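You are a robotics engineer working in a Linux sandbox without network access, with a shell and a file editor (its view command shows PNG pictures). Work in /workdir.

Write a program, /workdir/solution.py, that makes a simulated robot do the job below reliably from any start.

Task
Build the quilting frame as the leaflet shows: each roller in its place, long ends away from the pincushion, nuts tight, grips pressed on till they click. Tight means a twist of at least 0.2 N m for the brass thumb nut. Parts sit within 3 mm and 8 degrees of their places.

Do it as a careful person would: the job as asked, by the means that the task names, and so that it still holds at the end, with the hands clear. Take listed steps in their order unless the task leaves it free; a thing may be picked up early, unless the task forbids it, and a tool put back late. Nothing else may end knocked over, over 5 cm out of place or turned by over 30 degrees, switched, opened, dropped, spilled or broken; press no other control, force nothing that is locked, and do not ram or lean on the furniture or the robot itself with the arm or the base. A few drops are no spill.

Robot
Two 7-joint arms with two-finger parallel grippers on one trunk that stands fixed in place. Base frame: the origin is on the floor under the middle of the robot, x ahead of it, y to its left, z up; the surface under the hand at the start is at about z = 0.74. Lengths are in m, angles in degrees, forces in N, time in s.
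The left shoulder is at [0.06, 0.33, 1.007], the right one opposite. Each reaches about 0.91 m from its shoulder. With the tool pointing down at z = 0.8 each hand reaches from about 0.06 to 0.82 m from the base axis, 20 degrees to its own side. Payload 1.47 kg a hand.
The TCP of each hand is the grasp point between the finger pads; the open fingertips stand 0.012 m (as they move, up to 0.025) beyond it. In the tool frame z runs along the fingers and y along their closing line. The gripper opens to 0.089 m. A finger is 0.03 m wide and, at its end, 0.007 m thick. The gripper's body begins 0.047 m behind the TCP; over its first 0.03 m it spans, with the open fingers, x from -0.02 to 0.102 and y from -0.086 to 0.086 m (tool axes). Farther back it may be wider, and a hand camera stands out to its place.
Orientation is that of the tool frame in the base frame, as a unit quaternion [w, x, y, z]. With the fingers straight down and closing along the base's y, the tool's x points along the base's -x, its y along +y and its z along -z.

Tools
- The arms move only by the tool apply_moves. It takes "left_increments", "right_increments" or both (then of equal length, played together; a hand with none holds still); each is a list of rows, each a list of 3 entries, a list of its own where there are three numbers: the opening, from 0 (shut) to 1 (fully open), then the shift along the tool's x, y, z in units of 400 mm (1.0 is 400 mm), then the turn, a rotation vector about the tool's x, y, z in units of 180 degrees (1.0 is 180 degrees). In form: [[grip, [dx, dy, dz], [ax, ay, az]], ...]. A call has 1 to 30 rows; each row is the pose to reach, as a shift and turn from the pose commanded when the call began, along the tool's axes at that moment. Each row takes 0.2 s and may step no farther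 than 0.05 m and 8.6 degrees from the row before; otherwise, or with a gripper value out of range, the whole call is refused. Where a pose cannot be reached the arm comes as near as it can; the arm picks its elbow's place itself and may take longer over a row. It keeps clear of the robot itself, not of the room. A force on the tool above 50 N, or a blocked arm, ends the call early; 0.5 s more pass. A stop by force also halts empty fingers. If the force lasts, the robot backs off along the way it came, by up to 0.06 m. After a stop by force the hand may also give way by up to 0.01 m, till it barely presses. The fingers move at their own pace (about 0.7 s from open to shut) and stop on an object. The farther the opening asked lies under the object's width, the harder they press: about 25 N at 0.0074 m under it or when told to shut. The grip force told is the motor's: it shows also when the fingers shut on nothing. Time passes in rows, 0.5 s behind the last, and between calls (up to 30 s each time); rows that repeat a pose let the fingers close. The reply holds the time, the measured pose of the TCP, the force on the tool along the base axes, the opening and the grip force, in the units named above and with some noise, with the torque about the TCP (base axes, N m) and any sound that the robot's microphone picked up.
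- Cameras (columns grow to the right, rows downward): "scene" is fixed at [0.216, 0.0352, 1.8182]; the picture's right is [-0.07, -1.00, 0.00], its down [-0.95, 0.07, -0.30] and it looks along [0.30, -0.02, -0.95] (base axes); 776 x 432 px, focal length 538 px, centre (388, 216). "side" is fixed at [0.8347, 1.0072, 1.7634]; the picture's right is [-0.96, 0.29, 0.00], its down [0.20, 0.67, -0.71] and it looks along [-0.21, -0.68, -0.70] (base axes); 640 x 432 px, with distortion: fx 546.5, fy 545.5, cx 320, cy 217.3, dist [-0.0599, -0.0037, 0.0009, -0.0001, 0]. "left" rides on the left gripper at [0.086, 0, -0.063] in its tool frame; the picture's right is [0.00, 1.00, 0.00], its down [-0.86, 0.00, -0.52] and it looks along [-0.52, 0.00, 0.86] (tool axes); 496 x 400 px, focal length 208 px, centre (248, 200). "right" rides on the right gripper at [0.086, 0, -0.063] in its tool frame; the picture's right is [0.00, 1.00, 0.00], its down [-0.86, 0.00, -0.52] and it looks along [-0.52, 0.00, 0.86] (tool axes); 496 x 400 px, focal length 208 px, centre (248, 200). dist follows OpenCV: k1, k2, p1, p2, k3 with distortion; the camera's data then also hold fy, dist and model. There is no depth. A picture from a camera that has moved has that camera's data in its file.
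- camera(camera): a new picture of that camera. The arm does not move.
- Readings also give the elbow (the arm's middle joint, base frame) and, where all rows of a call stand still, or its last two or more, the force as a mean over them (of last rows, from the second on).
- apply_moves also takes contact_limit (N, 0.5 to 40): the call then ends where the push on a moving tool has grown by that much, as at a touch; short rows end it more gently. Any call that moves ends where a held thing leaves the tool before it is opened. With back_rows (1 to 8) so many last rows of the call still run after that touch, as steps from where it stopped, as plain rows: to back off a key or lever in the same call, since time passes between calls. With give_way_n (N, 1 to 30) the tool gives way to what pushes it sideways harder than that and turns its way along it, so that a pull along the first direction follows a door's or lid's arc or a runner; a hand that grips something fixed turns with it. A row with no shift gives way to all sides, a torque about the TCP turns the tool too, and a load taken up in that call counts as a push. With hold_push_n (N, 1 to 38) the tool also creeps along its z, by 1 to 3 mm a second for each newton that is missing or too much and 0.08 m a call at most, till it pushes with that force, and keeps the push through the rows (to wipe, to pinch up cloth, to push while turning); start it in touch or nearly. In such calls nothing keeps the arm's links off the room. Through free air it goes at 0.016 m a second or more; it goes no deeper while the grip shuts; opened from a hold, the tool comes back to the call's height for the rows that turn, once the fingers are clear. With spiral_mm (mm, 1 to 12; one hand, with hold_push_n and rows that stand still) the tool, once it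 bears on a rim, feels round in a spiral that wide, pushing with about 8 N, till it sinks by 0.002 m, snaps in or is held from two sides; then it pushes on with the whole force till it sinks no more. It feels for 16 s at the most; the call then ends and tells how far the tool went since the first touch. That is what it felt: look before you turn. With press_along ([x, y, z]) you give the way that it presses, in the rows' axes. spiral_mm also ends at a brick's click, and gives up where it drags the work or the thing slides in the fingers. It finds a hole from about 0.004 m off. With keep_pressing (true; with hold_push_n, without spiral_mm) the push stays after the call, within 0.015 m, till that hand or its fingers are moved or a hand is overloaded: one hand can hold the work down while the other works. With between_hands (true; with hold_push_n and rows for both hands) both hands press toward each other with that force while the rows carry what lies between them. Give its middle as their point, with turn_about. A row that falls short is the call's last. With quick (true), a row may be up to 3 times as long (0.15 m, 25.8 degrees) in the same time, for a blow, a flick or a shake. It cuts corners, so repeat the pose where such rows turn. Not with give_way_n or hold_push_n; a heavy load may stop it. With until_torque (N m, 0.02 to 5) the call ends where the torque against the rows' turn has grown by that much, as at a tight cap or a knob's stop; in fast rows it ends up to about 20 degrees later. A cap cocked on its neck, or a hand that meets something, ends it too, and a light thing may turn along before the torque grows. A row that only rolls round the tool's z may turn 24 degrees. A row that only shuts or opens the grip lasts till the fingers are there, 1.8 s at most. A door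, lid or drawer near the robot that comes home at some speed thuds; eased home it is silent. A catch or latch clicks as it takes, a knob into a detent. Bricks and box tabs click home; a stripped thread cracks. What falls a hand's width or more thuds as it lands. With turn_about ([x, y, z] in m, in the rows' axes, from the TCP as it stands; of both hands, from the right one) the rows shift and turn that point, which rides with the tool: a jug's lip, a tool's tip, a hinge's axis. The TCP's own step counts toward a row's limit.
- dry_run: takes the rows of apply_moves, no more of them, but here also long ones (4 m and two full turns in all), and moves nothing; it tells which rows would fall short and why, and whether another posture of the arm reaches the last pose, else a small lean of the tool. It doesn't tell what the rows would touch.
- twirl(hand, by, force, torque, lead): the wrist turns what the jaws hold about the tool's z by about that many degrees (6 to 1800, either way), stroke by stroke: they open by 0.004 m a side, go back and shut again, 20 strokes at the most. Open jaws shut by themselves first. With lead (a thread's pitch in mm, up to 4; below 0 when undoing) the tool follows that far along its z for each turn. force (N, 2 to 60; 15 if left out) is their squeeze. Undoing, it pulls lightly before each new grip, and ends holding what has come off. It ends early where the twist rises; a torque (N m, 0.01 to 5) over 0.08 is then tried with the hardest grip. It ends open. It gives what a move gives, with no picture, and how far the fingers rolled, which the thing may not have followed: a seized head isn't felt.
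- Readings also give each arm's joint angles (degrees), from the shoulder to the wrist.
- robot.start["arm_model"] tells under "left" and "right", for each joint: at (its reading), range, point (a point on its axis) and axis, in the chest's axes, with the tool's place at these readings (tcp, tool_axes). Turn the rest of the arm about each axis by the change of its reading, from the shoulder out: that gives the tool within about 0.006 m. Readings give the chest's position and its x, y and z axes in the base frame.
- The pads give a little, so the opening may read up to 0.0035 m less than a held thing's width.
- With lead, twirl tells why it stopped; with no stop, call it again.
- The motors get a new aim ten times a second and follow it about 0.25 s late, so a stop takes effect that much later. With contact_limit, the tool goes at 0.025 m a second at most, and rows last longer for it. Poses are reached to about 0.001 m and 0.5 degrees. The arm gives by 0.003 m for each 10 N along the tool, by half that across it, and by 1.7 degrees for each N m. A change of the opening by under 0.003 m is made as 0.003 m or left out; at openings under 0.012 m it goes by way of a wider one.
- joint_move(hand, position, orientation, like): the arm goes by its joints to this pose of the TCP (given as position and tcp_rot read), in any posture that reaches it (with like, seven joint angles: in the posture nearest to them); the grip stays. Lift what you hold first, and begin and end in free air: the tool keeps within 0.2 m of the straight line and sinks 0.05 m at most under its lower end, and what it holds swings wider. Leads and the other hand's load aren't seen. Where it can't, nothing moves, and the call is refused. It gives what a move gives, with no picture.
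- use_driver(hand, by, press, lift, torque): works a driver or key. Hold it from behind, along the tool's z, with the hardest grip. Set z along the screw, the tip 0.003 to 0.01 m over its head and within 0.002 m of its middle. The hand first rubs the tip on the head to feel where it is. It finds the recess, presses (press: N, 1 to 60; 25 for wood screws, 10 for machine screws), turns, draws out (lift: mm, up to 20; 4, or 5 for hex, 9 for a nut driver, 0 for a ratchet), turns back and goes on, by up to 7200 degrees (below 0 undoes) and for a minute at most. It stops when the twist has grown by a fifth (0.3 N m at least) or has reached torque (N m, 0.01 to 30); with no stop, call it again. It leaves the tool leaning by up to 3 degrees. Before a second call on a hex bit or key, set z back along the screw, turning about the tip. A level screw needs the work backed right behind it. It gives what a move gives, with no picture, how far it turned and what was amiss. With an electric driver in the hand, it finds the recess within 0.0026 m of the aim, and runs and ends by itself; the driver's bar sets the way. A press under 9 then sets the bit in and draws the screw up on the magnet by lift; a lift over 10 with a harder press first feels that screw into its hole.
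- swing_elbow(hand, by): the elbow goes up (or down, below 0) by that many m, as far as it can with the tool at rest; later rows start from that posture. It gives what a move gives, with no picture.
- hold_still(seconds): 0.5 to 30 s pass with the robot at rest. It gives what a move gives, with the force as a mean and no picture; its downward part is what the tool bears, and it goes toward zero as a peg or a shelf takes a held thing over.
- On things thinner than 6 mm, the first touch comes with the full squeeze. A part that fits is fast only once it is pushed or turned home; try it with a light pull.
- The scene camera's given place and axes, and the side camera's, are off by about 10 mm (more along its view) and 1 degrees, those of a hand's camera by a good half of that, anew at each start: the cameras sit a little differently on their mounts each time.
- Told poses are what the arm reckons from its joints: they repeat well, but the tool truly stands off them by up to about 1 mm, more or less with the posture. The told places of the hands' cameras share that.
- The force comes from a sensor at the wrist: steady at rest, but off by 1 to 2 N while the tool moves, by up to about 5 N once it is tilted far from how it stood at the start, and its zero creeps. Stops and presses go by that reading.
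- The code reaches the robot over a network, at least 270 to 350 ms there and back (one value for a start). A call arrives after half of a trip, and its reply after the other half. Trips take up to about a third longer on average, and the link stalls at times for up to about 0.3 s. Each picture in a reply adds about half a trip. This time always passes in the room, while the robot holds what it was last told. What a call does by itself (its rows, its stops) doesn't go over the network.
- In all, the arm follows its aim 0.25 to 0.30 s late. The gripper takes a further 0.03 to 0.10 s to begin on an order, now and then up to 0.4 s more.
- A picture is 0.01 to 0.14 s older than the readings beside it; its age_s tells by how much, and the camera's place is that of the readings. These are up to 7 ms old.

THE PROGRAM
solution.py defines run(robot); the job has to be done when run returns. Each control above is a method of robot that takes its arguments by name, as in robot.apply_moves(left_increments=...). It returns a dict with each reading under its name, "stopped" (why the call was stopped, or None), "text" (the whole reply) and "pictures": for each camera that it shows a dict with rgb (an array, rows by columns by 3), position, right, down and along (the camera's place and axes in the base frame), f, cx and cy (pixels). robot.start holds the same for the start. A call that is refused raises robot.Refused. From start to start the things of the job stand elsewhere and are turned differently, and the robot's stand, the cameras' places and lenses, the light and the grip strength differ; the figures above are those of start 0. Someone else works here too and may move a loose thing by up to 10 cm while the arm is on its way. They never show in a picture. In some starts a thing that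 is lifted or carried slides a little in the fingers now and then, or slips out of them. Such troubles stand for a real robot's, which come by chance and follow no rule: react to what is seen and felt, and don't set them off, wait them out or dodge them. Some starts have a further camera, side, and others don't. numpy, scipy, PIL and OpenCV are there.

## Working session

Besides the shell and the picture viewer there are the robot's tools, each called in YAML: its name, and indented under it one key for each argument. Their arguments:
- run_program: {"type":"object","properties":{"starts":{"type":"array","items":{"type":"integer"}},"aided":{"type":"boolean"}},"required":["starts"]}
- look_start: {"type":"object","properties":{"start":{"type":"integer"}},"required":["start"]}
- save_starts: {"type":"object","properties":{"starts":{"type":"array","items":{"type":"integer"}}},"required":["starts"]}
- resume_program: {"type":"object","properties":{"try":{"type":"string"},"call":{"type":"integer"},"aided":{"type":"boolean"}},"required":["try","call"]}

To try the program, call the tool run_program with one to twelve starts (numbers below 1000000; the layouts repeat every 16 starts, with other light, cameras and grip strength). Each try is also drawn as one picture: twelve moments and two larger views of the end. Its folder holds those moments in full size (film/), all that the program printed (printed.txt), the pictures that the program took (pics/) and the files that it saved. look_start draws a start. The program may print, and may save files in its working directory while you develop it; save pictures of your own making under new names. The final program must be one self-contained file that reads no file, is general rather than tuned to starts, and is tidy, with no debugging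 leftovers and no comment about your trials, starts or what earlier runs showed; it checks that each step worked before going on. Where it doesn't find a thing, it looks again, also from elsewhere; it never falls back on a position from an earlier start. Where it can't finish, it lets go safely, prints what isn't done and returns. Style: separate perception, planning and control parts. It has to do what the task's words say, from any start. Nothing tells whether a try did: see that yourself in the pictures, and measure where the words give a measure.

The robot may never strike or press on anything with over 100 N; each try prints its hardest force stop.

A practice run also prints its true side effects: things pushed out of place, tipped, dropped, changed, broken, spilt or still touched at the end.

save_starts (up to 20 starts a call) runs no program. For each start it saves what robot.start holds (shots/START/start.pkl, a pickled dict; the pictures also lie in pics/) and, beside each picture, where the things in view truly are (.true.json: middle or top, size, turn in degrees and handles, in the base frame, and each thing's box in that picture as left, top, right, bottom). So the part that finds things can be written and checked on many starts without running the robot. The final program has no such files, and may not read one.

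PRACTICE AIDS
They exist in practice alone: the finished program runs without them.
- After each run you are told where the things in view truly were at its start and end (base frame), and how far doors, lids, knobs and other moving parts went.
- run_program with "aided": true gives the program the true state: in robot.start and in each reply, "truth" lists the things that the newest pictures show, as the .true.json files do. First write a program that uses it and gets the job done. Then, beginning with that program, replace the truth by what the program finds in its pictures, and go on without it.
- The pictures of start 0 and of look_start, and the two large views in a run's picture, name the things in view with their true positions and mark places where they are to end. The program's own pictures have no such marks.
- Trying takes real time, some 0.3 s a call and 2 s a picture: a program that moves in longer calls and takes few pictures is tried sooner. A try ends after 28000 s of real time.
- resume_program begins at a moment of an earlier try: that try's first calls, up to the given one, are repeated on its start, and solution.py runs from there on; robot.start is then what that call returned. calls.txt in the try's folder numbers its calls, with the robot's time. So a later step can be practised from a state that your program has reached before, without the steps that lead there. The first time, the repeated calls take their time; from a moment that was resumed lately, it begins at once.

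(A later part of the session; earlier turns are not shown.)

```bash
cd /workdir; cat src/4_detection.py; cat src/5_kinematics.py
```

```text
def mat_grey(view, region):
    """The colour of the mat: the middle of the nearly neutral pixels in a region of the picture."""
    pixels = view.smooth[region & ~view.fingers]
    tint = np.abs(np.diff(np.log(pixels + 4), axis=1))
    pixels = pixels[(tint[:, 0] < 0.17) & (tint[:, 1] < 0.2) & (pixels[:, 1] > 45)]
    return np.median(pixels, axis=0) if len(pixels) > 300 else np.full(3, 120.0)


def colour_classes(view, grey):
    """For each colour how much of it each pixel has. Colours are taken relative to the mat's grey."""
    levels = np.log((view.smooth + 4) / (grey + 4))
    red, yellow, light = levels[..., 0] - levels[..., 1], levels[..., 1] - levels[..., 2], levels[..., 1]
    neutral = (np.abs(red) < 0.11) & (np.abs(yellow) < 0.15)
    brass = (yellow > 0.6) & (red < 0.55) & (yellow > 1.7 * np.abs(red))
    classes = {
        "grey": neutral & (light > -0.8) & (light < 0.4),
        "white": neutral * np.clip((light - 0.05) / 0.3, 0, 1.5),
        "black": (np.abs(red) < 0.14) * (np.abs(yellow) < 0.2) * np.clip((-light - 0.1) / 0.6, 0, 2),
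        "beech": (red > 0.08) & (yellow > red) & ~brass,
        "walnut": (red > 0.11) & (red < 0.55) & (yellow < red) & (yellow > 0.1 * red) & (light < 0.15),
        "brass": brass | (view.smooth[..., 1] > 243),
        "red": (red > 0.45) & (yellow < 0.4 * red),
        "green": (red < -0.15) & (yellow > 0.13),
        "blue": (red < -0.08) & (yellow < -0.18),
    }
    return {name: np.float32(amount) for name, amount in classes.items()}


def disc(radius):
    return cv2.getStructuringElement(cv2.MORPH_ELLIPSE, (2 * radius + 1,) * 2)


def grown(mask, pixels):
    return cv2.dilate(np.uint8(mask), disc(pixels)).astype(bool)


class Grid:
    """Square cells over a rectangle of the table, x down the rows and y along them."""

    def __init__(self, low, high, cell):
        self.low, self.cell = np.array(low[:2], float), cell
        self.size = np.ceil((np.array(high[:2]) - self.low) / cell).astype(int) + 1

    def points(self, z):
        xy = self.low + self.cell * np.moveaxis(np.mgrid[:self.size[0], :self.size[1]], 0, -1)
        return np.concatenate([xy, np.full(xy.shape[:2] + (1,), z)], -1)

    def cells(self, points):
        index = np.clip(np.rint((points[..., :2] - self.low) / self.cell).astype(int), 0, self.size - 1)
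        return index[..., 0], index[..., 1]

    def paint(self, image, corners, value):
        at = (corners[:, 1::-1] - self.low[::-1]) / self.cell
        cv2.fillConvexPoly(image, cv2.convexHull(np.round(at * 8).astype(np.int32)), value, shift=3)

    def footprint(self, solids, pose):
        mask = np.zeros(self.size, np.uint8)
        for solid in solids:
            self.paint(mask, carry(pose, solid.corners), 1)
        return mask.astype(bool)


def level_map(grid, z, sights):
    """Lays sights on a level plane: +1 speaks for their colour, -1 against it."""
    points, total, weight = grid.points(z), 0, 0
    for sight in sights:
        at = np.float32(np.clip(sight.view.project(points), -9, 9999))
        seen = cv2.remap(np.float32(sight.usable), at, None, cv2.INTER_NEAREST) / ((points - sight.view.eye) ** 2).sum(-1) ** 2
        total, weight = total + seen * (2 * cv2.remap(sight.amount, at, None, cv2.INTER_LINEAR) - 1), weight + seen
    return np.float32(total / np.maximum(weight, 1e-6))


def footprint_peaks(grid, evidence, solids, yaws, rim, count, least):
    """The places and turns at which a footprint has the most evidence inside and the least round it."""
    radius = grid.cell * np.ceil((max(np.linalg.norm(s.corners[:, :2], axis=1).max() for s in solids) + rim) / grid.cell)
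    patch, scores = Grid((-radius, -radius), (radius - 1e-9, radius - 1e-9), grid.cell), []
    for yaw in yaws:
        inner = patch.footprint(solids, make_pose(ORIGIN, turn(Z, yaw)))
        outer = grown(inner, round(rim / grid.cell)) & ~inner
        scores.append(cv2.filter2D(evidence, -1, np.float32(inner / inner.sum() - outer / outer.sum()) / 2, borderType=cv2.BORDER_CONSTANT))
    best, best_yaw, peaks = np.max(scores, axis=0), np.argmax(scores, axis=0), []
    while len(peaks) < count and best.max() > least:
        cell = np.unravel_index(best.argmax(), best.shape)
        peaks.append((grid.low + grid.cell * np.array(cell), yaws[best_yaw[cell]], float(best[cell])))
        best[grown(grid.footprint(solids, make_pose((*peaks[-1][0], 0), turn(Z, peaks[-1][1]))), 2)] = -9
    return peaks


class Sight:
    """How much of one colour each pixel of a view has, and which pixels can be trusted."""

    def __init__(self, view, amount, usable):
        self.view, self.amount, self.usable = view, amount, usable

    def match(self, solids, pose, search=0.0):
        """How much more of the colour lies inside a silhouette than round it, less if much of it is hidden.

        The silhouette is shifted by up to `search` metres; the best shift is told in pixels.
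        """
        scale = self.view.focal / max(0.05, self.view.in_camera(pose[:3, 3])[2])
        rim, slack = max(2, round(0.004 * scale)), round(search * scale)
        mask = self.view.silhouette(solids, pose)
        x, y, w, h = cv2.boundingRect(np.uint8(mask))
        if w * h < 25:
            return 0.0, np.zeros(2)
        inner = np.pad(mask[y:y + h, x:x + w], rim)
        outer = grown(inner, rim) & ~inner
        pad = rim + slack
        corner = np.float32([[1, 0, pad - x], [0, 1, pad - y]])
        usable, amount = (cv2.warpAffine(np.float32(image), corner, (w + 2 * pad, h + 2 * pad)) for image in (self.usable, self.amount))
        seen_in, seen_out, sum_in, sum_out = (cv2.matchTemplate(image, np.float32(region), cv2.TM_CCORR)
                                              for image in (usable, usable * amount) for region in (inner, outer))
        scores = np.minimum(1, sum_in / (seen_in + 5) - sum_out / (seen_out + 5)) * np.minimum(1, 1.5 * seen_in / inner.sum())
        scores -= 0.03 * (np.mgrid[-slack:slack + 1, -slack:slack + 1] ** 2).sum(0) / max(1, slack) ** 2
        return float(scores.max()), np.array(np.unravel_index(scores.argmax(), scores.shape))[::-1] - slack


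@dataclass(eq=False)
class Part:
    kind: Kind
    pose: np.ndarray
    score: float = 0.0
    setbacks: int = 0

    def middle(self):
        return carry(self.pose, self.kind.middle)


ON_A_LEVEL = np.array([0.010, 0.010, 0.0005, 0.3, 0.3, 10])
ASKEW = np.array([0.010, 0.010, 0.003, 7, 7, 10])
FOUND = 0.55  # the least mean of silhouette match and edge support


class Scene:
    """What is known of the mat, the frame, the rollers' rack and the loose parts."""

    def __init__(self):
        self.mat = self.base = self.rack = None
        self.filled = []  # the seats that have their parts
        self.loose = []

    def frame(self):
        """The base with everything that has been put on it."""
        shape = Shape().include(BASE, np.eye(4))
        for seat in self.filled:
            shape.include(seat.kind.shape, seat.pose)
        return shape

    def fixtures(self):
        return [(self.frame(), self.base)] + ([] if self.rack is None else [(RACK, self.rack)])

    def over_mat(self, points, border=0.0):
        return np.all(np.abs(carry(inverse(self.mat), points)[..., :2]) < MAT_HALF + border, -1)

    def over_table(self, points, border=0.0):
        """The table ends a little in front of the mat, and the leaflet stands behind it."""
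        local = carry(inverse(self.mat), points)
        return (local[..., 0] > -MAT_HALF[0] - 0.04 - border) & np.all(np.abs(local[..., :2]) < MAT_HALF + (0.1, 0.2), -1)

    def ground(self, points, border=0.0):
        """The height of the table, the mat or the board under each point."""
        over_board = np.all(np.abs(carry(inverse(self.base), points)[..., :2]) < BOARD_HALF + border, -1)
        return np.where(over_board, MAT + BOARD, np.where(self.over_mat(points, border), MAT, TABLE))

    def colours(self, view):
        if not hasattr(view, "colours"):
            points = view.on_mat_level
            region = np.all(np.abs(points[..., :2] - (0.55, 0)) < (0.18, 0.5), -1) if self.mat is None else self.over_mat(points)
            view.colours = colour_classes(view, mat_grey(view, region))
        return view.colours

    def find_mat(self, views):
        shape = Shape(0.005).block(*MAT_HALF, MAT - TABLE)
        grid = Grid((0.15, -0.7), (1.05, 0.8), 0.005)
        evidence = level_map(grid, MAT, [Sight(v, self.colours(v)["grey"], ~v.fingers) for v in views])
        evidence = cv2.morphologyEx(evidence, cv2.MORPH_CLOSE, np.ones((3, 11)))
        peaks = footprint_peaks(grid, evidence, shape.solids, range(-9, 10, 3), 0.025, 1, 0.2)
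        for xy, yaw, _ in peaks:
            shape.edges = shape.edges[shape.edges[:, 0, 2] > MAT - TABLE - 1e-6]
            self.mat = fit_shape(views, shape, make_pose((*xy, TABLE), turn(Z, yaw)), ON_A_LEVEL, (6, 4, 3)).pose
        return bool(peaks)

    def grid(self, cell):
        return Grid(self.mat[:2, 3] - MAT_HALF - (0.08, 0.2), self.mat[:2, 3] + MAT_HALF + (0.1, 0.2), cell)

    def find_base(self, views):
        """Finds the board as the place where the mat does not show, and its way round by the studs and the ring."""
        grid, frame = self.grid(0.005), self.frame()
        sights = [Sight(v, 1 - self.colours(v)["grey"], ~v.fingers & self.over_mat(v.on_mat_level, -0.003)) for v in views]
        peaks = footprint_peaks(grid, level_map(grid, MAT + BOARD / 2, sights), BASE.solids[:1], range(0, 180, 4), 0.02, 2, 0.2)
        fits = [fit_shape(views, frame, make_pose((*xy, MAT), turn(Z, yaw + half)), ON_A_LEVEL, (10, 6, 4, 3, 2))
                for xy, yaw, _ in peaks for half in (0, 180)]
        best = max(fits, key=lambda fit: fit.support, default=None)
        if best is None or best.support < 0.35:
            return False
        self.base = best.pose
        return True

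    def sight(self, view, kind, others):
        """A view's evidence for a kind of part, less the hand, the other things and backgrounds of its colour."""
        frame, points, amount = self.frame(), view.on_mat_level, self.colours(view)[kind.colour]
        covered = view.fingers | view.silhouette(frame.solids[1:] + [RING], self.base)
        for part in others:
            covered |= view.silhouette(part.kind.shape.solids, part.pose)
        alike = np.zeros_like(covered)
        if kind.colour in ("black", "white", "walnut"):
            alike = ~self.over_table(points, -0.003)
        if kind.colour == "beech":
            alike = ~self.over_mat(points, -0.003) | grown(view.silhouette(frame.solids[:1], self.base), 1)
            if self.rack is not None:
                alike |= view.silhouette(RACK.solids, self.rack)
        return Sight(view, amount, ~covered & ~(alike & (amount > 0.3)))

    def settled(self, eye, kind, rest, yaw, point):
        """The pose in which a part lies on the ground with its middle on the ray from an eye through a point."""
        rotation, middle = turn(Z, yaw) @ rest.rotation, kind.middle
        offsets = (np.r_[kind.shape.corners(), kind.shape.edges[::3, 0]] - middle) @ rotation.T
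        for _ in range(2):
            z = (self.ground(point + offsets, -0.004) - offsets[:, 2]).max() + RACK_LIFT * rest.on_rack
            point = eye + (point - eye) * (z - eye[2]) / (point[2] - eye[2])
        return make_pose(point - rotation @ middle, rotation)

    def guess(self, sights, kind, rest, yaw, point):
        """A pose near a point at which the part's silhouette covers its colour, and how well it does."""
        view, solids = sights[0].view, kind.shape.solids[kind.coloured]
        pose = self.settled(view.eye, kind, rest, yaw, point)
        score, shift = sights[0].match(solids, pose, 0.012)
        middle = carry(pose, kind.middle)
        pose = self.settled(view.eye, kind, rest, yaw, view.on_level(view.project(middle) + shift, middle[2]))
        return np.mean([score] + [sight.match(solids, pose, 0.002)[0] for sight in sights[1:]]), pose

    def identify(self, views, kind, point, yaw, others):
        """Tries each way that a part can lie near a point, and gives the one that fits the pictures best."""
        sights = [self.sight(view, kind, others) for view in views]
        reach = 0.06 + 0.1 * kind.long
        hiding = self.fixtures() + [(p.kind.shape, p.pose) for p in others if norm(p.middle() - point) < reach + 0.1 * p.kind.long]
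        found = []
        for rest in kind.rests:
            yaws = yaw + np.arange(0, max(1, rest.period), 180 if kind.long else 22.5)
            guesses = sorted((self.guess(sights, kind, rest, a, point) for a in yaws), key=lambda guess: -guess[0])
            for match, pose in guesses[:3]:
                uneven = not rest.on_rack and np.ptp(self.ground(carry(pose, kind.shape.solids[0].corners))) > 0
                if match < 0.25 or (rest.at_step and not uneven):
                    continue
                spread = ASKEW if uneven and (kind.long or rest.period) else ON_A_LEVEL
                fit = fit_shape(views, kind.shape, pose, spread, (4, 3, 2, 1.5, 1.5), others=hiding)
                if rest.mark and fit_shape(views, rest.mark, fit.pose, ON_A_LEVEL / 10, (2, 1.5)).support < 0.7:
                    continue
                if fit.count > 15 and not (rest.at_step and angle_between(fit.pose[:3, 2], Z) < 13):
                    match = np.mean([sight.match(kind.shape.solids[kind.coloured], fit.pose)[0] for sight in sights])
                    found.append(Part(kind, fit.pose, (fit.support + match) / 2 - rest.handicap))
        return max(found, key=lambda part: part.score, default=None)

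    def forget_moved(self, view, held=None):
        """Strikes off the loose parts that a view should show and does not."""
        things = self.loose + ([Part(held.kind, view.tool @ held.pose)] if held else [])
        silhouettes = {part: view.silhouette(part.kind.shape.solids, part.pose) for part in things}
        cover, sights = np.sum(list(silhouettes.values()), axis=0), {}
        for part in list(self.loose):
            solids = part.kind.shape.solids[part.kind.coloured]
            if norm(view.eye - part.middle()) > 0.36 or not view.clear_of_hand(carry(part.pose, solids[0].corners)).all():
                continue
            if part.kind not in sights:
                sights[part.kind] = self.sight(view, part.kind, [])
            sight = Sight(view, sights[part.kind].amount, sights[part.kind].usable & (cover == silhouettes[part]))
            if sight.usable[silhouettes[part]].mean() > 0.7 and sight.match(solids, part.pose, 0.004)[0] < 0.3:
                self.loose.remove(part)

    def track_frame(self, view, hiding=()):
        """Follows the frame, which slides a little as it is worked on. Tells whether it was seen."""
        frame, spread = self.frame(), np.array([0.008, 0.008, 0.0002, 0.05, 0.05, 3])
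        fit = fit_shape([view], frame, self.base, spread, (5, 3, 2, 1.5), others=hiding)
        if fit.support < 0.6:
            starts = [shifted(self.base, turn(Z, angle) @ X * 0.009) for angle in range(0, 360, 60)]
            fit = max([fit] + [fit_shape([view], frame, start, spread, (7, 4, 3, 2, 1.5), others=hiding) for start in starts], key=lambda f: f.support)
        if fit.support < 0.4 or fit.count < 60:
            return False
        self.base = make_pose((*fit.pose[:2, 3], MAT), turn(Z, heading(fit.pose[:3, 0])))
        return True

    def locate(self, view, seat, hiding):
        """The pose of a seat, by its landmark."""
        spread = np.array([0.0015, 0.0015, 0.0001, 0.02, 0.02, 0.5])
        axes = np.eye(3)
        if seat.kind is GRIPS:
            spread, axes = np.array([0.001, 0.0015, 0.0005, 0.02, 0.02, 0.02]), self.base[:3, :3]
        fit = fit_shape([view], seat.landmark, self.base, spread, (2.5, 2, 1.5, 1.5), axes, hiding)
        return (fit.pose if fit.support > 0.4 and fit.count > 8 else self.base) @ seat.pose

    def height_over_seat(self, view, seat):
        """How far short of its seat a part is, or None if it is not there."""
        pose = self.base @ seat.pose
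        spread = np.array([0.001, 0.001, 0.004, 0.5, 1.5, 0.5])
        fits = [fit_shape([view], seat.kind.shape, shifted(pose, rise * pose[:3, 2]), spread, (3, 2, 1.5, 1.5), pose[:3, :3], self.fixtures())
                for rise in (0, 0.006, 0.012)]
        best = max(fits, key=lambda fit: fit.support)
        return carry(inverse(pose), best.pose[:3, 3])[2] if best.support > 0.4 and best.count > 15 else None

    def missing(self, kind):
        return kind.count - sum(thing.kind is kind for thing in self.filled + self.loose)

    def find_parts(self, views, kinds=KINDS):
        """Looks for the parts that are not accounted for."""
        grid = self.grid(0.003)
        for kind in kinds:
            if self.missing(kind) <= 0:
                continue
            solids = kind.shape.solids[kind.coloured]
            z = MAT + RACK_LIFT * kind.rests[0].on_rack + kind.middle[2] - kind.shape.corners()[:, 2].min()
            evidence = level_map(grid, z, [self.sight(view, kind, self.loose) for view in views])
            yaws = range(0, 180, 4) if kind.long else [0]
            for xy, yaw, _ in footprint_peaks(grid, evidence, solids, yaws, 0.008, self.missing(kind) + 3, 0.2):
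                point = np.array([*xy, z])
                for chosen in best_views(views, carry(make_pose(point - kind.middle, turn(Z, yaw)), solids[0].corners)):
                    part = self.identify(chosen, kind, point, yaw, self.loose) if self.missing(kind) > 0 else None
                    if part and part.score > FOUND and all(norm(part.middle() - p.middle()) > 0.015 for p in self.loose):
                        self.loose.append(part)
                        break
            rollers = [part for part in self.loose if part.kind in ROLLERS]
            if self.rack is None and len(rollers) == 3:
                self.rack = make_pose(np.mean([part.middle() for part in rollers], axis=0), rollers[0].pose[:3, :3])


def best_views(views, points):
    """For each camera its one or two nearest views that show some points, the camera with the nearest first."""
    shown = sorted(((norm(v.eye - points.mean(0)) / share ** 2, k) for k, v in enumerate(views)
                    if (share := v.clear_of_hand(points).mean()) > 0.5))
    by_camera = {}
    for _, k in shown:
        by_camera.setdefault(views[k].side, []).append(views[k])
    return [chosen[:2] for chosen in by_camera.values()]


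def held_pose(view, held):
    """The pose of a held part in the tool's frame. It may have slid or turned between the pads."""
    shape, pose, axes = held.kind.shape, view.tool @ held.pose, view.tool[:3, :3]
    firm = fit_shape([view], shape, pose, np.array([0.0015, 0.0004, 0.0004, 0.3, 1.5, 0.3]), (3, 2, 1.5, 1.5), axes)
    best = firm
    if firm.support < 0.7:
        bite = carry(pose, held.kind.bite * Z)
        for ahead, out, angle in itertools.product((0, -0.005, 0.005), (0, 0.005), (0, -12, 12)):
            start = shifted(turned(pose, turn(axes[:, 1], angle), bite), axes @ (ahead, 0, out))
            slid = fit_shape([view], shape, start, np.array([0.004, 0.0004, 0.003, 0.3, 6, 0.3]), (6, 4, 2.5, 1.5, 1.5), axes)
            if slid.support > max(best.support, firm.support + 0.1):
                best = slid
    return inverse(view.tool) @ best.pose


def locate_nut(views, guess, height_spread):
    """The foot of a nut that sits on its stud."""
    fit = fit_shape(views, NUTS.shape, make_pose(guess), np.array([0.003, 0.003, height_spread, 0.1, 0.1, 0.1]), (5, 3, 2, 1.5, 1.5))
    return fit.pose[:3, 3] if fit.support > 0.4 else guess


# ======================================================================================
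# Planning
# ======================================================================================

def spin_y(a):
    c, s, o = np.cos(a), np.sin(a), np.zeros_like(a)
    return np.moveaxis(np.array([[c, o, s], [o, o + 1, o], [-s, o, c]]), (0, 1), (-2, -1))


def spin_z(a):
    c, s, o = np.cos(a), np.sin(a), np.zeros_like(a)
    return np.moveaxis(np.array([[c, -s, o], [s, c, o], [o, o, o + 1]]), (0, 1), (-2, -1))


def tilt_of(tool):
    """How far the fingers lean from straight down; above 0 the camera rises."""
    return float(np.degrees(np.arctan2(tool[2, 0], -tool[2, 2])))


def tool_rotation(toward, tilt=0):
    """Fingers down, the camera on the side of a heading, and the fingers leaning that way by tilt."""
    return turn(Z, toward) @ turn(Y, -tilt) @ np.diag([1.0, -1, -1])


class Kinematics:
    """One arm: its joints turn about z, y, z, y, z, y, z of an arm that stands straight up."""

    def __init__(self, start, side):
        model = start["arm_model"][side]
        self.outward = 1 if side == "left" else -1
        self.limits = np.array(model["range"])
        points, axes = np.array(model["point"] + [model["tcp"]]), unit(model["axis"])
        tool = np.array(model["tool_axes"]).T
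        for k, reading in enumerate(model["at"]):
            back = turn(axes[k], -reading)
            points[k:], axes[k:], tool = (points[k:] - points[k]) @ back.T + points[k], axes[k:] @ back.T, back @ tool
        self.signs = np.round(axes[:, 1] + axes[:, 2])
        self.shoulder = points[0] + start["chest position"]
        self.upper, self.fore, self.hand = (points[[3, 5, 7]] - points[[0, 3, 5]]) * (1, 0, 1)
        self.flange = np.round(tool)

    def _frames(self, joints):
        q = np.moveaxis(np.radians(joints) * self.signs, -1, 0)
        upper = spin_z(q[0]) @ spin_y(q[1]) @ spin_z(q[2])
        fore = upper @ spin_y(q[3])
        hand = fore @ spin_z(q[4]) @ spin_y(q[5])
        elbow = self.shoulder + upper @ self.upper
        return elbow, fore, elbow + fore @ self.fore, hand, spin_z(q[6])

    def forward(self, joints):
        _, _, wrist, hand, roll = self._frames(joints)
        return make_pose(wrist + hand @ self.hand, hand @ roll @ self.flange)

    def spheres(self, joints):
        """Centres and radii of balls that cover the elbow, the forearm, the wrist and, the last two, the hand."""
        elbow, fore, wrist, hand, _ = self._frames(joints)
        side, along, tcp = self.outward * fore[..., 1], fore[..., 2], wrist + hand @ self.hand
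        centres = [elbow, elbow + 0.075 * side, wrist - 0.24 * along + 0.05 * side, wrist - 0.13 * along,
                   wrist + 0.04 * hand[..., 1], wrist - 0.04 * hand[..., 1], wrist + hand @ (self.hand * X),
                   tcp - 0.15 * hand[..., 2], tcp - 0.06 * hand[..., 2]]
        return np.stack(centres, -2), np.array([0.065, 0.055, 0.055, 0.055, 0.052, 0.052, 0.055, 0.075, 0.100])

    def postures(self, pose, margin=5):
        """Joint angles that reach a pose, for steps of the last joint."""
        roll = np.radians(np.arange(-170.0, 170.1, 2))
        hand = pose[:3, :3] @ self.flange.T @ spin_z(-roll)
        span = pose[:3, 3] - hand @ self.hand - self.shoulder
        a, b = norm(self.upper), norm(self.fore)
        bend = ((span ** 2).sum(1) - a * a - b * b) / (2 * a * b)
        ok = np.abs(bend) < np.cos(np.radians(14))
        roll, hand, span = roll[ok], hand[ok], span[ok]
        elbow = np.arccos(bend[ok]) + np.arctan2(*self.upper[::2]) - np.arctan2(*self.fore[::2])
        in_fore = spin_y(-elbow) @ self.upper + self.fore
        line = unit(span)
        cos_b, sin_b = unit(in_fore)[:, 2:], np.abs(unit(in_fore)[:, :1])
        skew = (hand[..., 1] * line).sum(1, keepdims=True)
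        first = unit(hand[..., 1] - skew * line)
        cos_s = -cos_b * skew / np.maximum(sin_b * np.sqrt(np.maximum(1 - skew ** 2, 0)), 1e-9)
        sin_s = np.sqrt(np.maximum(1 - cos_s ** 2, 0))
        found = []
        for side in (1, -1):
            z = cos_b * line + sin_b * (cos_s * first + side * sin_s * np.cross(line, first))
            x = (span - in_fore[:, 2:] * z) / in_fore[:, :1]
            fore = np.stack([x, np.cross(z, x), z], -1)
            u, w = fore @ spin_y(-elbow), fore.transpose(0, 2, 1) @ hand
            for s in (1, -1):
                q = [np.arctan2(s * u[:, 1, 2], s * u[:, 0, 2]), s * np.arccos(np.clip(u[:, 2, 2], -1, 1)),
                     np.arctan2(s * u[:, 2, 1], -s * u[:, 2, 0]), elbow,
                     np.arctan2(-w[:, 0, 1], w[:, 1, 1]), np.arctan2(-w[:, 2, 0], w[:, 2, 2]), roll]
                found.append(np.degrees(q).T[np.abs(cos_s[:, 0]) < 1] * self.signs)
        found = np.concatenate(found)
        return found[np.all((found > self.limits[:, 0] + margin) & (found < self.limits[:, 1] - margin), 1)]
```

```bash
cd /workdir; cat src/6_planning.py
```

```text
MARGINS = np.array([0.001, 0.003, 0.006, 0.012])  # gaps between the hand and other things
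MARGIN_COSTS = np.array([0, 5.0, 1.5, 0.4])
TRAVEL_HEIGHT = MAT + STUD_TOP + 0.027
EASY_POSTURE, POSTURE_SCALE = np.array([20, 0, 0, 100, 0, 60, 0]), np.array([70, 80, 70, 200, 70, 200, 250])
IMPOSSIBLE = 1e3


@functools.lru_cache(maxsize=32)
def hand_points(opening):
    """Points on the surface of the hand. All but the fingers' ends are given some extra room."""
    fingers = finger_solids(opening)
    bulk = [Solid(s.centre - s.half - 0.002, s.centre + s.half + 0.002, s.axis) for s in fingers[4:] + list(PALM_SOLIDS)]
    return np.float32(np.concatenate([s.skin(0.004) for s in fingers[:4]] + [s.skin(0.007) for s in bulk]))


@functools.lru_cache(maxsize=None)
def part_points(kind):
    return np.concatenate([solid.skin(0.008) for solid in kind.shape.solids])


def easy_postures(arm, pose):
    """The postures for a pose, with costs for being near a joint's limit, stretched out or unusual."""
    joints = arm.kinematics.postures(pose, 7)
    spare = np.minimum(arm.kinematics.limits[:, 1] - joints, joints - arm.kinematics.limits[:, 0])
    cost = (np.maximum(0, 30 - spare) ** 2).sum(1) / 200 + np.maximum(0, 52 - joints[:, 3]) ** 2 / 100
    return joints, cost + (((joints - EASY_POSTURE) / POSTURE_SCALE) ** 2).sum(1)


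class Room:
    """What the hands and the arms have to keep clear of."""

    def __init__(self, scene, without=None):
        self.scene, self.grid = scene, scene.grid(0.0015)
        things = [(BASE, scene.base)] + ([] if scene.rack is None else [(RACK, scene.rack)])
        things += [(part.kind.shape, part.pose) for part in scene.loose if part is not without]
        things += [(seat.kind.shape, scene.base @ seat.pose) for seat in scene.filled if seat is not without]
        hulls = [carry(pose, solid.corners) for shape, pose in things for solid in shape.solids] + [carry(scene.base, RING.corners)]
        tops = np.zeros(self.grid.size, np.float32)
        for hull in sorted(hulls, key=lambda corners: corners[:, 2].max()):
            self.grid.paint(tops, hull, hull[:, 2].max())
        ground = np.float32(scene.ground(self.grid.points(0), 0.003) + 0.0015)
        self.heights = np.stack([np.maximum(ground, cv2.dilate(tops, disc(round(m / self.grid.cell))) + m / 2) for m in MARGINS], -1)

    def free_space(self, points):
        """The distance from the leaflet, which leans back behind the mat, and from the wall to the mat's right."""
        x, y, z = np.moveaxis(carry(inverse(self.scene.mat), points), -1, 0)
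        leaflet = np.maximum(0.9 * (MAT_HALF[0] + 0.005 + 0.45 * z - x), np.abs(y) - 0.33)
        return np.minimum(leaflet, y + MAT_HALF[1] + 0.2)

    def lifts(self, poses, points):
        """For each pose and each margin, by how much the points have to be raised to keep that margin."""
        lifts = []
        for pose in poses:
            placed = points @ np.float32(pose[:3, :3].T) + np.float32(pose[:3, 3])
            low = placed[placed[:, 2] < max(TRAVEL_HEIGHT + 0.03, placed[:, 2].min() + 0.01)]
            lift = (self.heights[self.grid.cells(low)] - low[:, 2:]).max(0)
            lifts.append(np.where(self.free_space(placed[::7]).min() < MARGINS, IMPOSSIBLE, lift))
        return np.array(lifts)

    def squeeze(self, poses, opening):
        """For each pose how far the hand has to be raised to touch nothing, and a cost for how narrow it then is."""
        lifts = self.lifts(poses, hand_points(opening))
        raised = np.maximum(lifts[:, 0], 0)
        return raised, (lifts > raised[:, None] + MARGINS / 2 + 1e-4) @ MARGIN_COSTS

    def arm_gaps(self, arm, joints, other_joints):
        """How near each posture comes to the room, the things on the table, the shoulder's column and the other arm."""
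        centres, radii = arm.kinematics.spheres(joints)
        links, link_radii = centres[..., :-2, :], radii[:-2]
        beside_frame = np.abs(carry(inverse(self.scene.base), links)[..., :2]) - BOARD_HALF
        frame = np.maximum(beside_frame.max(-1), links[..., 2] - MAT - STUD_TOP)
        room = np.minimum(np.minimum(self.free_space(links), frame), links[..., 2] - MAT - LEG) - link_radii
        from_shoulder = centres[..., 3:, :] - arm.kinematics.shoulder
        from_shoulder[..., 2] = np.maximum(from_shoulder[..., 2], 0)
        column = np.linalg.norm(from_shoulder, axis=-1) - radii[3:] - 0.075
        others, other_radii = arm.other.kinematics.spheres(other_joints)
        apart = np.linalg.norm(centres[..., None, :] - others, axis=-1) - radii[:, None] - other_radii
        return np.minimum(np.minimum(room.min(-1), column.min(-1)), apart.min((-1, -2)))

    def posture(self, arm, pose, near=None, pull=90.0):
        """The cost and the joint angles of the best posture for a pose."""
        joints, cost = easy_postures(arm, pose)
        if not len(joints):
            return IMPOSSIBLE, None
        if near is not None:
            cost += (((joints - near) / pull) ** 2).sum(1)
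        likely = np.argsort(cost)[:120:2]
        gaps = self.arm_gaps(arm, joints[likely], arm.other.joints if arm.other.engaged else arm.other.home)
        cost = cost[likely] + 60 * np.maximum(0, 0.04 - gaps) + IMPOSSIBLE * (gaps < 0.005)
        return cost.min(), joints[likely[cost.argmin()]]

    def clear_way(self, arm, start, end):
        """Whether the arm, its hand and its load keep clear while the joints go straight to other angles."""
        way = np.linspace(start, end, 3 + int(np.abs(end - start).max() / 6))
        points = np.float32(np.r_[hand_points(FULL_OPENING)[::5], arm.load_points()])
        lifts = self.lifts([arm.kinematics.forward(joints) for joints in way], points)[:, 2]
        gaps = self.arm_gaps(arm, way, arm.other.joints)
        return lifts[1:-1].max() < max(-0.012, lifts[0]) and gaps[1:].min() > min(0, gaps[0] - 0.005)

    def route(self, arm, end):
        """Postures that lead to another one through free air, or None."""
        if self.clear_way(arm, arm.joints, end):
            return [end]
        first, last = arm.kinematics.forward(arm.joints), arm.kinematics.forward(end)
        for rise, back, share in itertools.product((0.06, 0.12), (0.03, 0.10), (0.5, 0.2, 0.8)):
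            joints = arm.joints + share * (end - arm.joints)
            pose = arm.kinematics.forward(joints)
            pose[:3, 3] = between(first, last, share)[:3, 3] + rise * Z - back * X
            cost, via = self.posture(arm, pose, joints, 30)
            if cost < IMPOSSIBLE and self.clear_way(arm, arm.joints, via) and self.clear_way(arm, via, end):
                return [via, end]
        return None


def equivalents(kind, pose):
    """The poses in which a part looks the same and its y axis is about level."""
    x, _, z = pose[:3, :3].T
    if kind in ROLLERS:
        across = unit(np.cross(Z, x))
        return [make_pose(pose[:3, 3], np.c_[x, across, np.cross(x, across)])]
    if not kind.long and abs(z[2]) < np.cos(np.radians(10)):
        across = unit(np.cross(Z, z))
        pose = make_pose(pose[:3, 3], np.c_[np.cross(across, z), across, z])
    step = 180 if kind.long or abs(z[2]) < np.cos(np.radians(10)) else 15
    poses = [pose @ make_pose(ORIGIN, turn(Z, spin)) for spin in range(0, 360, step)]
    if kind in (LEGS, BARS):
        poses += [p @ turned(np.eye(4), turn(Y, 180), kind.middle) for p in poses]
        poses = [p for p in poses if p[2, 2] > -0.5]
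    return [p for p in poses if abs(p[2, 1]) < 0.3]


def biting(kind, pose, tilt, toward=0):
    """The tool's pose with the part between the pads and the fingers leaning by tilt from straight down."""
    square = pose @ make_pose(kind.bite * Z, tool_rotation(toward))
    tool = square @ make_pose(ORIGIN, turn(Y, tilt - tilt_of(square)))
    return tool @ make_pose((0.008 * np.clip(tilt / 25, -1, 1), 0, kind.depth - tip_length(kind.width)))


def travel_pose(tool, load=()):
    """The pose straight above at which the hand and its load pass over everything."""
    lowest = carry(tool, np.r_[hand_points(FULL_OPENING)[::5], np.reshape(load, (-1, 3))])[:, 2].min()
    return shifted(tool, (TRAVEL_HEIGHT - min(lowest, tool[2, 3] + 0.024 * tool[2, 2])) * Z)


@dataclass
class Visit:
    """A pose for the tool, and the posture in which to come down to it."""
    tool: np.ndarray
    cost: float
    opening: float
    hold: np.ndarray  # the part's pose in the tool's frame
    raised: float = 0.0
    above: np.ndarray = None
    joints: np.ndarray = None


@dataclass
class Transfer:
    arm: object
    pick: Visit
    place: Visit

    @property
    def cost(self):
        return self.pick.cost + self.place.cost


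@dataclass
class Goal:
    """Where a part is to be put: a seat on the frame, or a free spot on the mat."""
    pose: np.ndarray
    drop: float = 0.003
    seat: Seat = None


def reachable(room, arm, kind, visits, bound=IMPOSSIBLE, keep=None):
    """The cheapest of some visits once the arm's postures count too. With keep, turning away from that pose costs."""
    best, load = None, None
    for cost, visit in sorted(((v.cost + (0 if keep is None else gap(keep, v.tool)[1] / 6), v) for v in visits), key=lambda pair: pair[0]):
        if cost + 0.3 >= bound:
            break
        low_cost, low = room.posture(arm, visit.tool, None if keep is None else arm.joints, 40)
        if cost + low_cost < bound:
            above = travel_pose(visit.tool, carry(visit.hold, part_points(kind)))
            high_cost, joints = room.posture(arm, above, low, 40)
            if cost + max(low_cost, high_cost) < bound:
                bound = cost + max(low_cost, high_cost)
                best = replace(visit, cost=bound, above=above, joints=joints)
    return best


def possible_picks(room, part):
    """Ways to take a part, grouped by how they hold it."""
    kind, groups = part.kind, {}
    tilts = (-15, 0, 10, 20, 30, 40) if kind.long else (-24, -19, -14, 0, 10, 20, 30, 40, 55, 70)
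    frames = equivalents(kind, part.pose)
    options = [(frame, biting(kind, frame, tilt, toward), tilt) for frame in frames for tilt in tilts
               for toward in ((0, 180) if kind in ROLLERS else (0,))]
    for spare, spare_cost in ((0.016, 0), (0.008, 2)) if options else ():
        for (frame, tool, tilt), raised, narrow in zip(options, *room.squeeze([option[1] for option in options], kind.width + spare)):
            tool = shifted(tool, raised * Z)
            hold = inverse(tool) @ frame
            bite = carry(hold, kind.bite * Z)
            if abs(bite[0]) < 0.0115 and bite[2] < tip_length(kind.width) - 0.0008:
                cost = narrow + spare_cost + 400 * raised + (tilt / 28) ** 2
                key = tuple(np.round(hold[:3, 0 if kind in ROLLERS else 2] * 8))
                groups.setdefault(key, []).append(Visit(tool, cost, kind.width + spare, hold))
    return sorted(groups.values(), key=lambda group: min(visit.cost for visit in group))


def possible_places(room, kind, hold, goal):
    """Ways to put a held part at a goal."""
    tools = [pose @ inverse(hold) for pose in equivalents(kind, goal.pose)]
    tools = [tool for tool in tools if -26 < tilt_of(tool) < 82]
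    opening = kind.width + 0.006
    return [Visit(tool, narrow + 100 * raised + (tilt_of(tool) / 40) ** 2, opening, hold, raised)
            for tool, raised, narrow in zip(tools, *room.squeeze(tools, opening)) if raised <= goal.drop] if tools else []


def plan_transfer(room, arms, part, goal, keep=None):
    """The best way for one of the arms to take a part and put it at a goal, or None."""
    best = None
    for group in possible_picks(room, part):
        if not possible_places(room, part.kind, group[0].hold, goal):
            continue
        for arm in arms:
            bound = best.cost if best else 60
            pick = reachable(room, arm, part.kind, group, bound - 0.5, keep)
            place = pick and reachable(room, arm, part.kind, possible_places(room, part.kind, pick.hold, goal), bound - pick.cost)
            best = Transfer(arm, pick, place) if place else best
    return best


def free_spots(room, kind, rest, near):
    """Poses on the mat, well apart and the nearest to a point first, where a part can be set down."""
    scene, points, spots = room.scene, np.float32(part_points(kind)), []
    for x, y, yaw in itertools.product(np.arange(-0.13, 0.14, 0.02), np.arange(-0.38, 0.39, 0.02), np.arange(0, max(rest.period, 1), 90)):
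        pose = make_pose(ORIGIN, scene.mat[:3, :3] @ turn(Z, yaw) @ rest.rotation)
        offsets = carry(pose, points - kind.middle)
        pose[:3, 3] = carry(scene.mat, (x, y, 0)) * (1, 1, 0) + (MAT - offsets[:, 2].min()) * Z - pose[:3, :3] @ kind.middle
        spots.append((norm(pose[:2, 3] - near[:2]), pose))
    chosen = []
    for _, pose in sorted(spots, key=lambda spot: spot[0]):
        placed = carry(pose, points[::3])
        if any(gap(pose, other)[0] < 0.05 and gap(pose, other)[1] < 20 for other in chosen) or not scene.over_mat(placed, -0.012).all():
            continue
        if room.heights[room.grid.cells(np.r_[placed, placed + 0.008 * pose[:3, 1], placed - 0.008 * pose[:3, 1]])][:, -1].max() < MAT + 0.003:
            chosen.append(pose)
            yield pose


def plan_relay(room, arms, part, goal):
    """A free spot and a way to get a part there, such that it can go on from there to its goal; or None."""
    kind, found = part.kind, []
    middle = carry(room.scene.mat, (-0.1, 0, 0)) * (1, 0, 1) + goal.pose[1, 3] / 3 * Y
    for rest in [rest for rest in kind.rests if not rest.on_rack][:1 if kind.long else 2]:
        for pose in itertools.islice(free_spots(room, kind, rest, middle), 10):
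            onward = plan_transfer(room, arms, Part(kind, pose), goal)
            transfer = onward and plan_transfer(room, arms, part, Goal(pose))
            if transfer:
                found.append((transfer.cost + onward.cost, Goal(pose), transfer))
            if len(found) == 2:
                break
        if found:
            return min(found, key=lambda option: option[0])[1:]
    return None


def aligned(tool, held, target):
    """The tool's pose, turned as little as can be, with the held part at a target."""
    axis = 0 if held.kind.long else 2
    now, wanted = tool[:3, :3] @ held.pose[:3, axis], target[:3, axis]
    rotation = shortest_turn(now, wanted * np.sign(now @ wanted)) @ tool[:3, :3]
    return make_pose(carry(target, held.kind.middle) - rotation @ carry(held.pose, held.kind.middle), rotation)


def first_look(tool, held, way):
    """A pose over a seat, with the part just higher than the studs and so far aside that it does not hide them."""
    if held.kind is GRIPS:
        aside = 0.03 * way
    elif held.kind in (CHEEKS, BARS):
        aside = 0.017 * tool[:3, 1]
    else:
        aside = -0.022 * unit(np.cross(tool[:3, 1], -Z)) * (held.kind in (LEGS, NUTS))
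    lowest = carry(tool, np.r_[carry(held.pose, part_points(held.kind)), hand_points(held.kind.width)])[:, 2].min()
    return shifted(tool, aside + (MAT + STUD_TOP + 0.008 - lowest) * Z)


def plan_home(room, arm):
    """A posture out of the other arm's way."""
    poses = [make_pose((0.33, y * arm.kinematics.outward, 1.08), tool_rotation(0, 10)) for y in (0.42, 0.38, 0.34, 0.30, 0.26)]
    postures = [room.posture(arm, pose) for pose in poses if room.free_space(pose[:3, 3]) > 0.17]
    return min(((cost + 0.3 * k, joints) for k, (cost, joints) in enumerate(postures)), key=lambda option: option[0])[1]


def plan_look(room, arm, point, toward):
    """The cost, the pose and the posture with which a hand camera sees a point from above."""
    options = []
    for swing, tilt in itertools.product((0, 25, -25, 50, -50, 80, -80), (31, 20, 10, 0)):
        rotation = tool_rotation(toward + swing, tilt)
        sight = rotation @ TOLD_MOUNT[:3, 2]
        pose = make_pose(point + sight * 0.25 / sight[2] - rotation @ TOLD_MOUNT[:3, 3], rotation)
        cost, joints = room.posture(arm, pose, arm.joints, 150)
        blocked = room.lifts([pose], hand_points(FULL_OPENING))[0, -1] > -0.02
        options.append((cost + abs(swing) / 40 + (31 - tilt) / 15 + IMPOSSIBLE * blocked, pose, joints))
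    return min(options, key=lambda option: option[0])


@dataclass
class Strokes:
    """An arm, the lean of its fingers, and the headings between which it turns a nut."""
    arm: object
    tilt: float
    first: float
    last: float
    middle: float
    joints: np.ndarray  # at the middle heading


def plan_strokes(room, arms, nut):
    """The strokes with the widest arc, or None."""
    best, best_merit = None, 25
    headings = np.arange(-180, 180, 8)
    for tilt in (0, 15, 30, 40):
        tools = [stroke_pose(nut, toward, tilt) for toward in headings]
        raised, narrow = room.squeeze(tools, STROKE_OPENING)
        for arm in arms:
            postures = [room.posture(arm, tool) if up < 0.001 else (IMPOSSIBLE, None) for tool, up in zip(tools, raised)]
            seed = int(np.argmin([cost for cost, _ in postures] + narrow))
            if postures[seed][0] > 6:
                continue
            ends = []
            for way in (1, -1):
                k, joints = 0, postures[seed][1]
                while abs(k) < 18 and raised[(seed + k + way) % len(tools)] < 0.001:
                    cost, onward = room.posture(arm, tools[(seed + k + way) % len(tools)], joints, 12)
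                    if cost > 6:
                        break
                    k, joints = k + way, onward
                ends.append(headings[seed] + 8 * k)
            merit = (ends[0] - ends[1]) * (1 - tilt / 200) * (1.0 if arm.side == "left" else 0.85)
            if merit > best_merit:
                best, best_merit = Strokes(arm, tilt, *ends, headings[seed], postures[seed][1]), merit
        if best_merit > 150:
            break
    return best


STROKE_OPENING = 0.035


def stroke_pose(nut, toward, tilt):
    """The tool's pose on a nut, with the lowest corner of the pads just above the nut's foot."""
    rotation = tool_rotation(toward, tilt)
    tool = make_pose(nut + NUTS.bite * Z, rotation) @ make_pose((0.008 * min(1, tilt / 25), 0, -tip_length(NUTS.width)))
    corner = carry(tool, (-0.016, 0, tip_length(NUTS.width)))
    return shifted(tool, rotation[:, 2] * (nut[2] + 0.0025 - corner[2]) / rotation[2, 2])


def plan_backstop(room, arm, roller):
    """The pose and posture in which shut fingers stand a little way behind a roller's short end."""
    options, along = [], roller[:3, 0]
    for lean, half in itertools.product((0, 10, -10, 20, -20, 30, -30), (180, 0)):
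        rotation = turn(along, lean) @ tool_rotation(heading(along) + half)
        tip = carry(roller, (-SHORT_END - 0.016 - 0.012, 0, 0)) + 0.007 * rotation[:, 2]
        tool = make_pose(tip - tip_length(0) * rotation[:, 2], rotation)
        raised, narrow = room.squeeze([tool], 0)
        if raised[0] < 0.001:
            options.append(Visit(tool, narrow[0] + (lean / 15) ** 2 + (half == 0), 0, make_pose(-0.05 * Z)))
    return reachable(room, arm, NUTS, options, 30)
```

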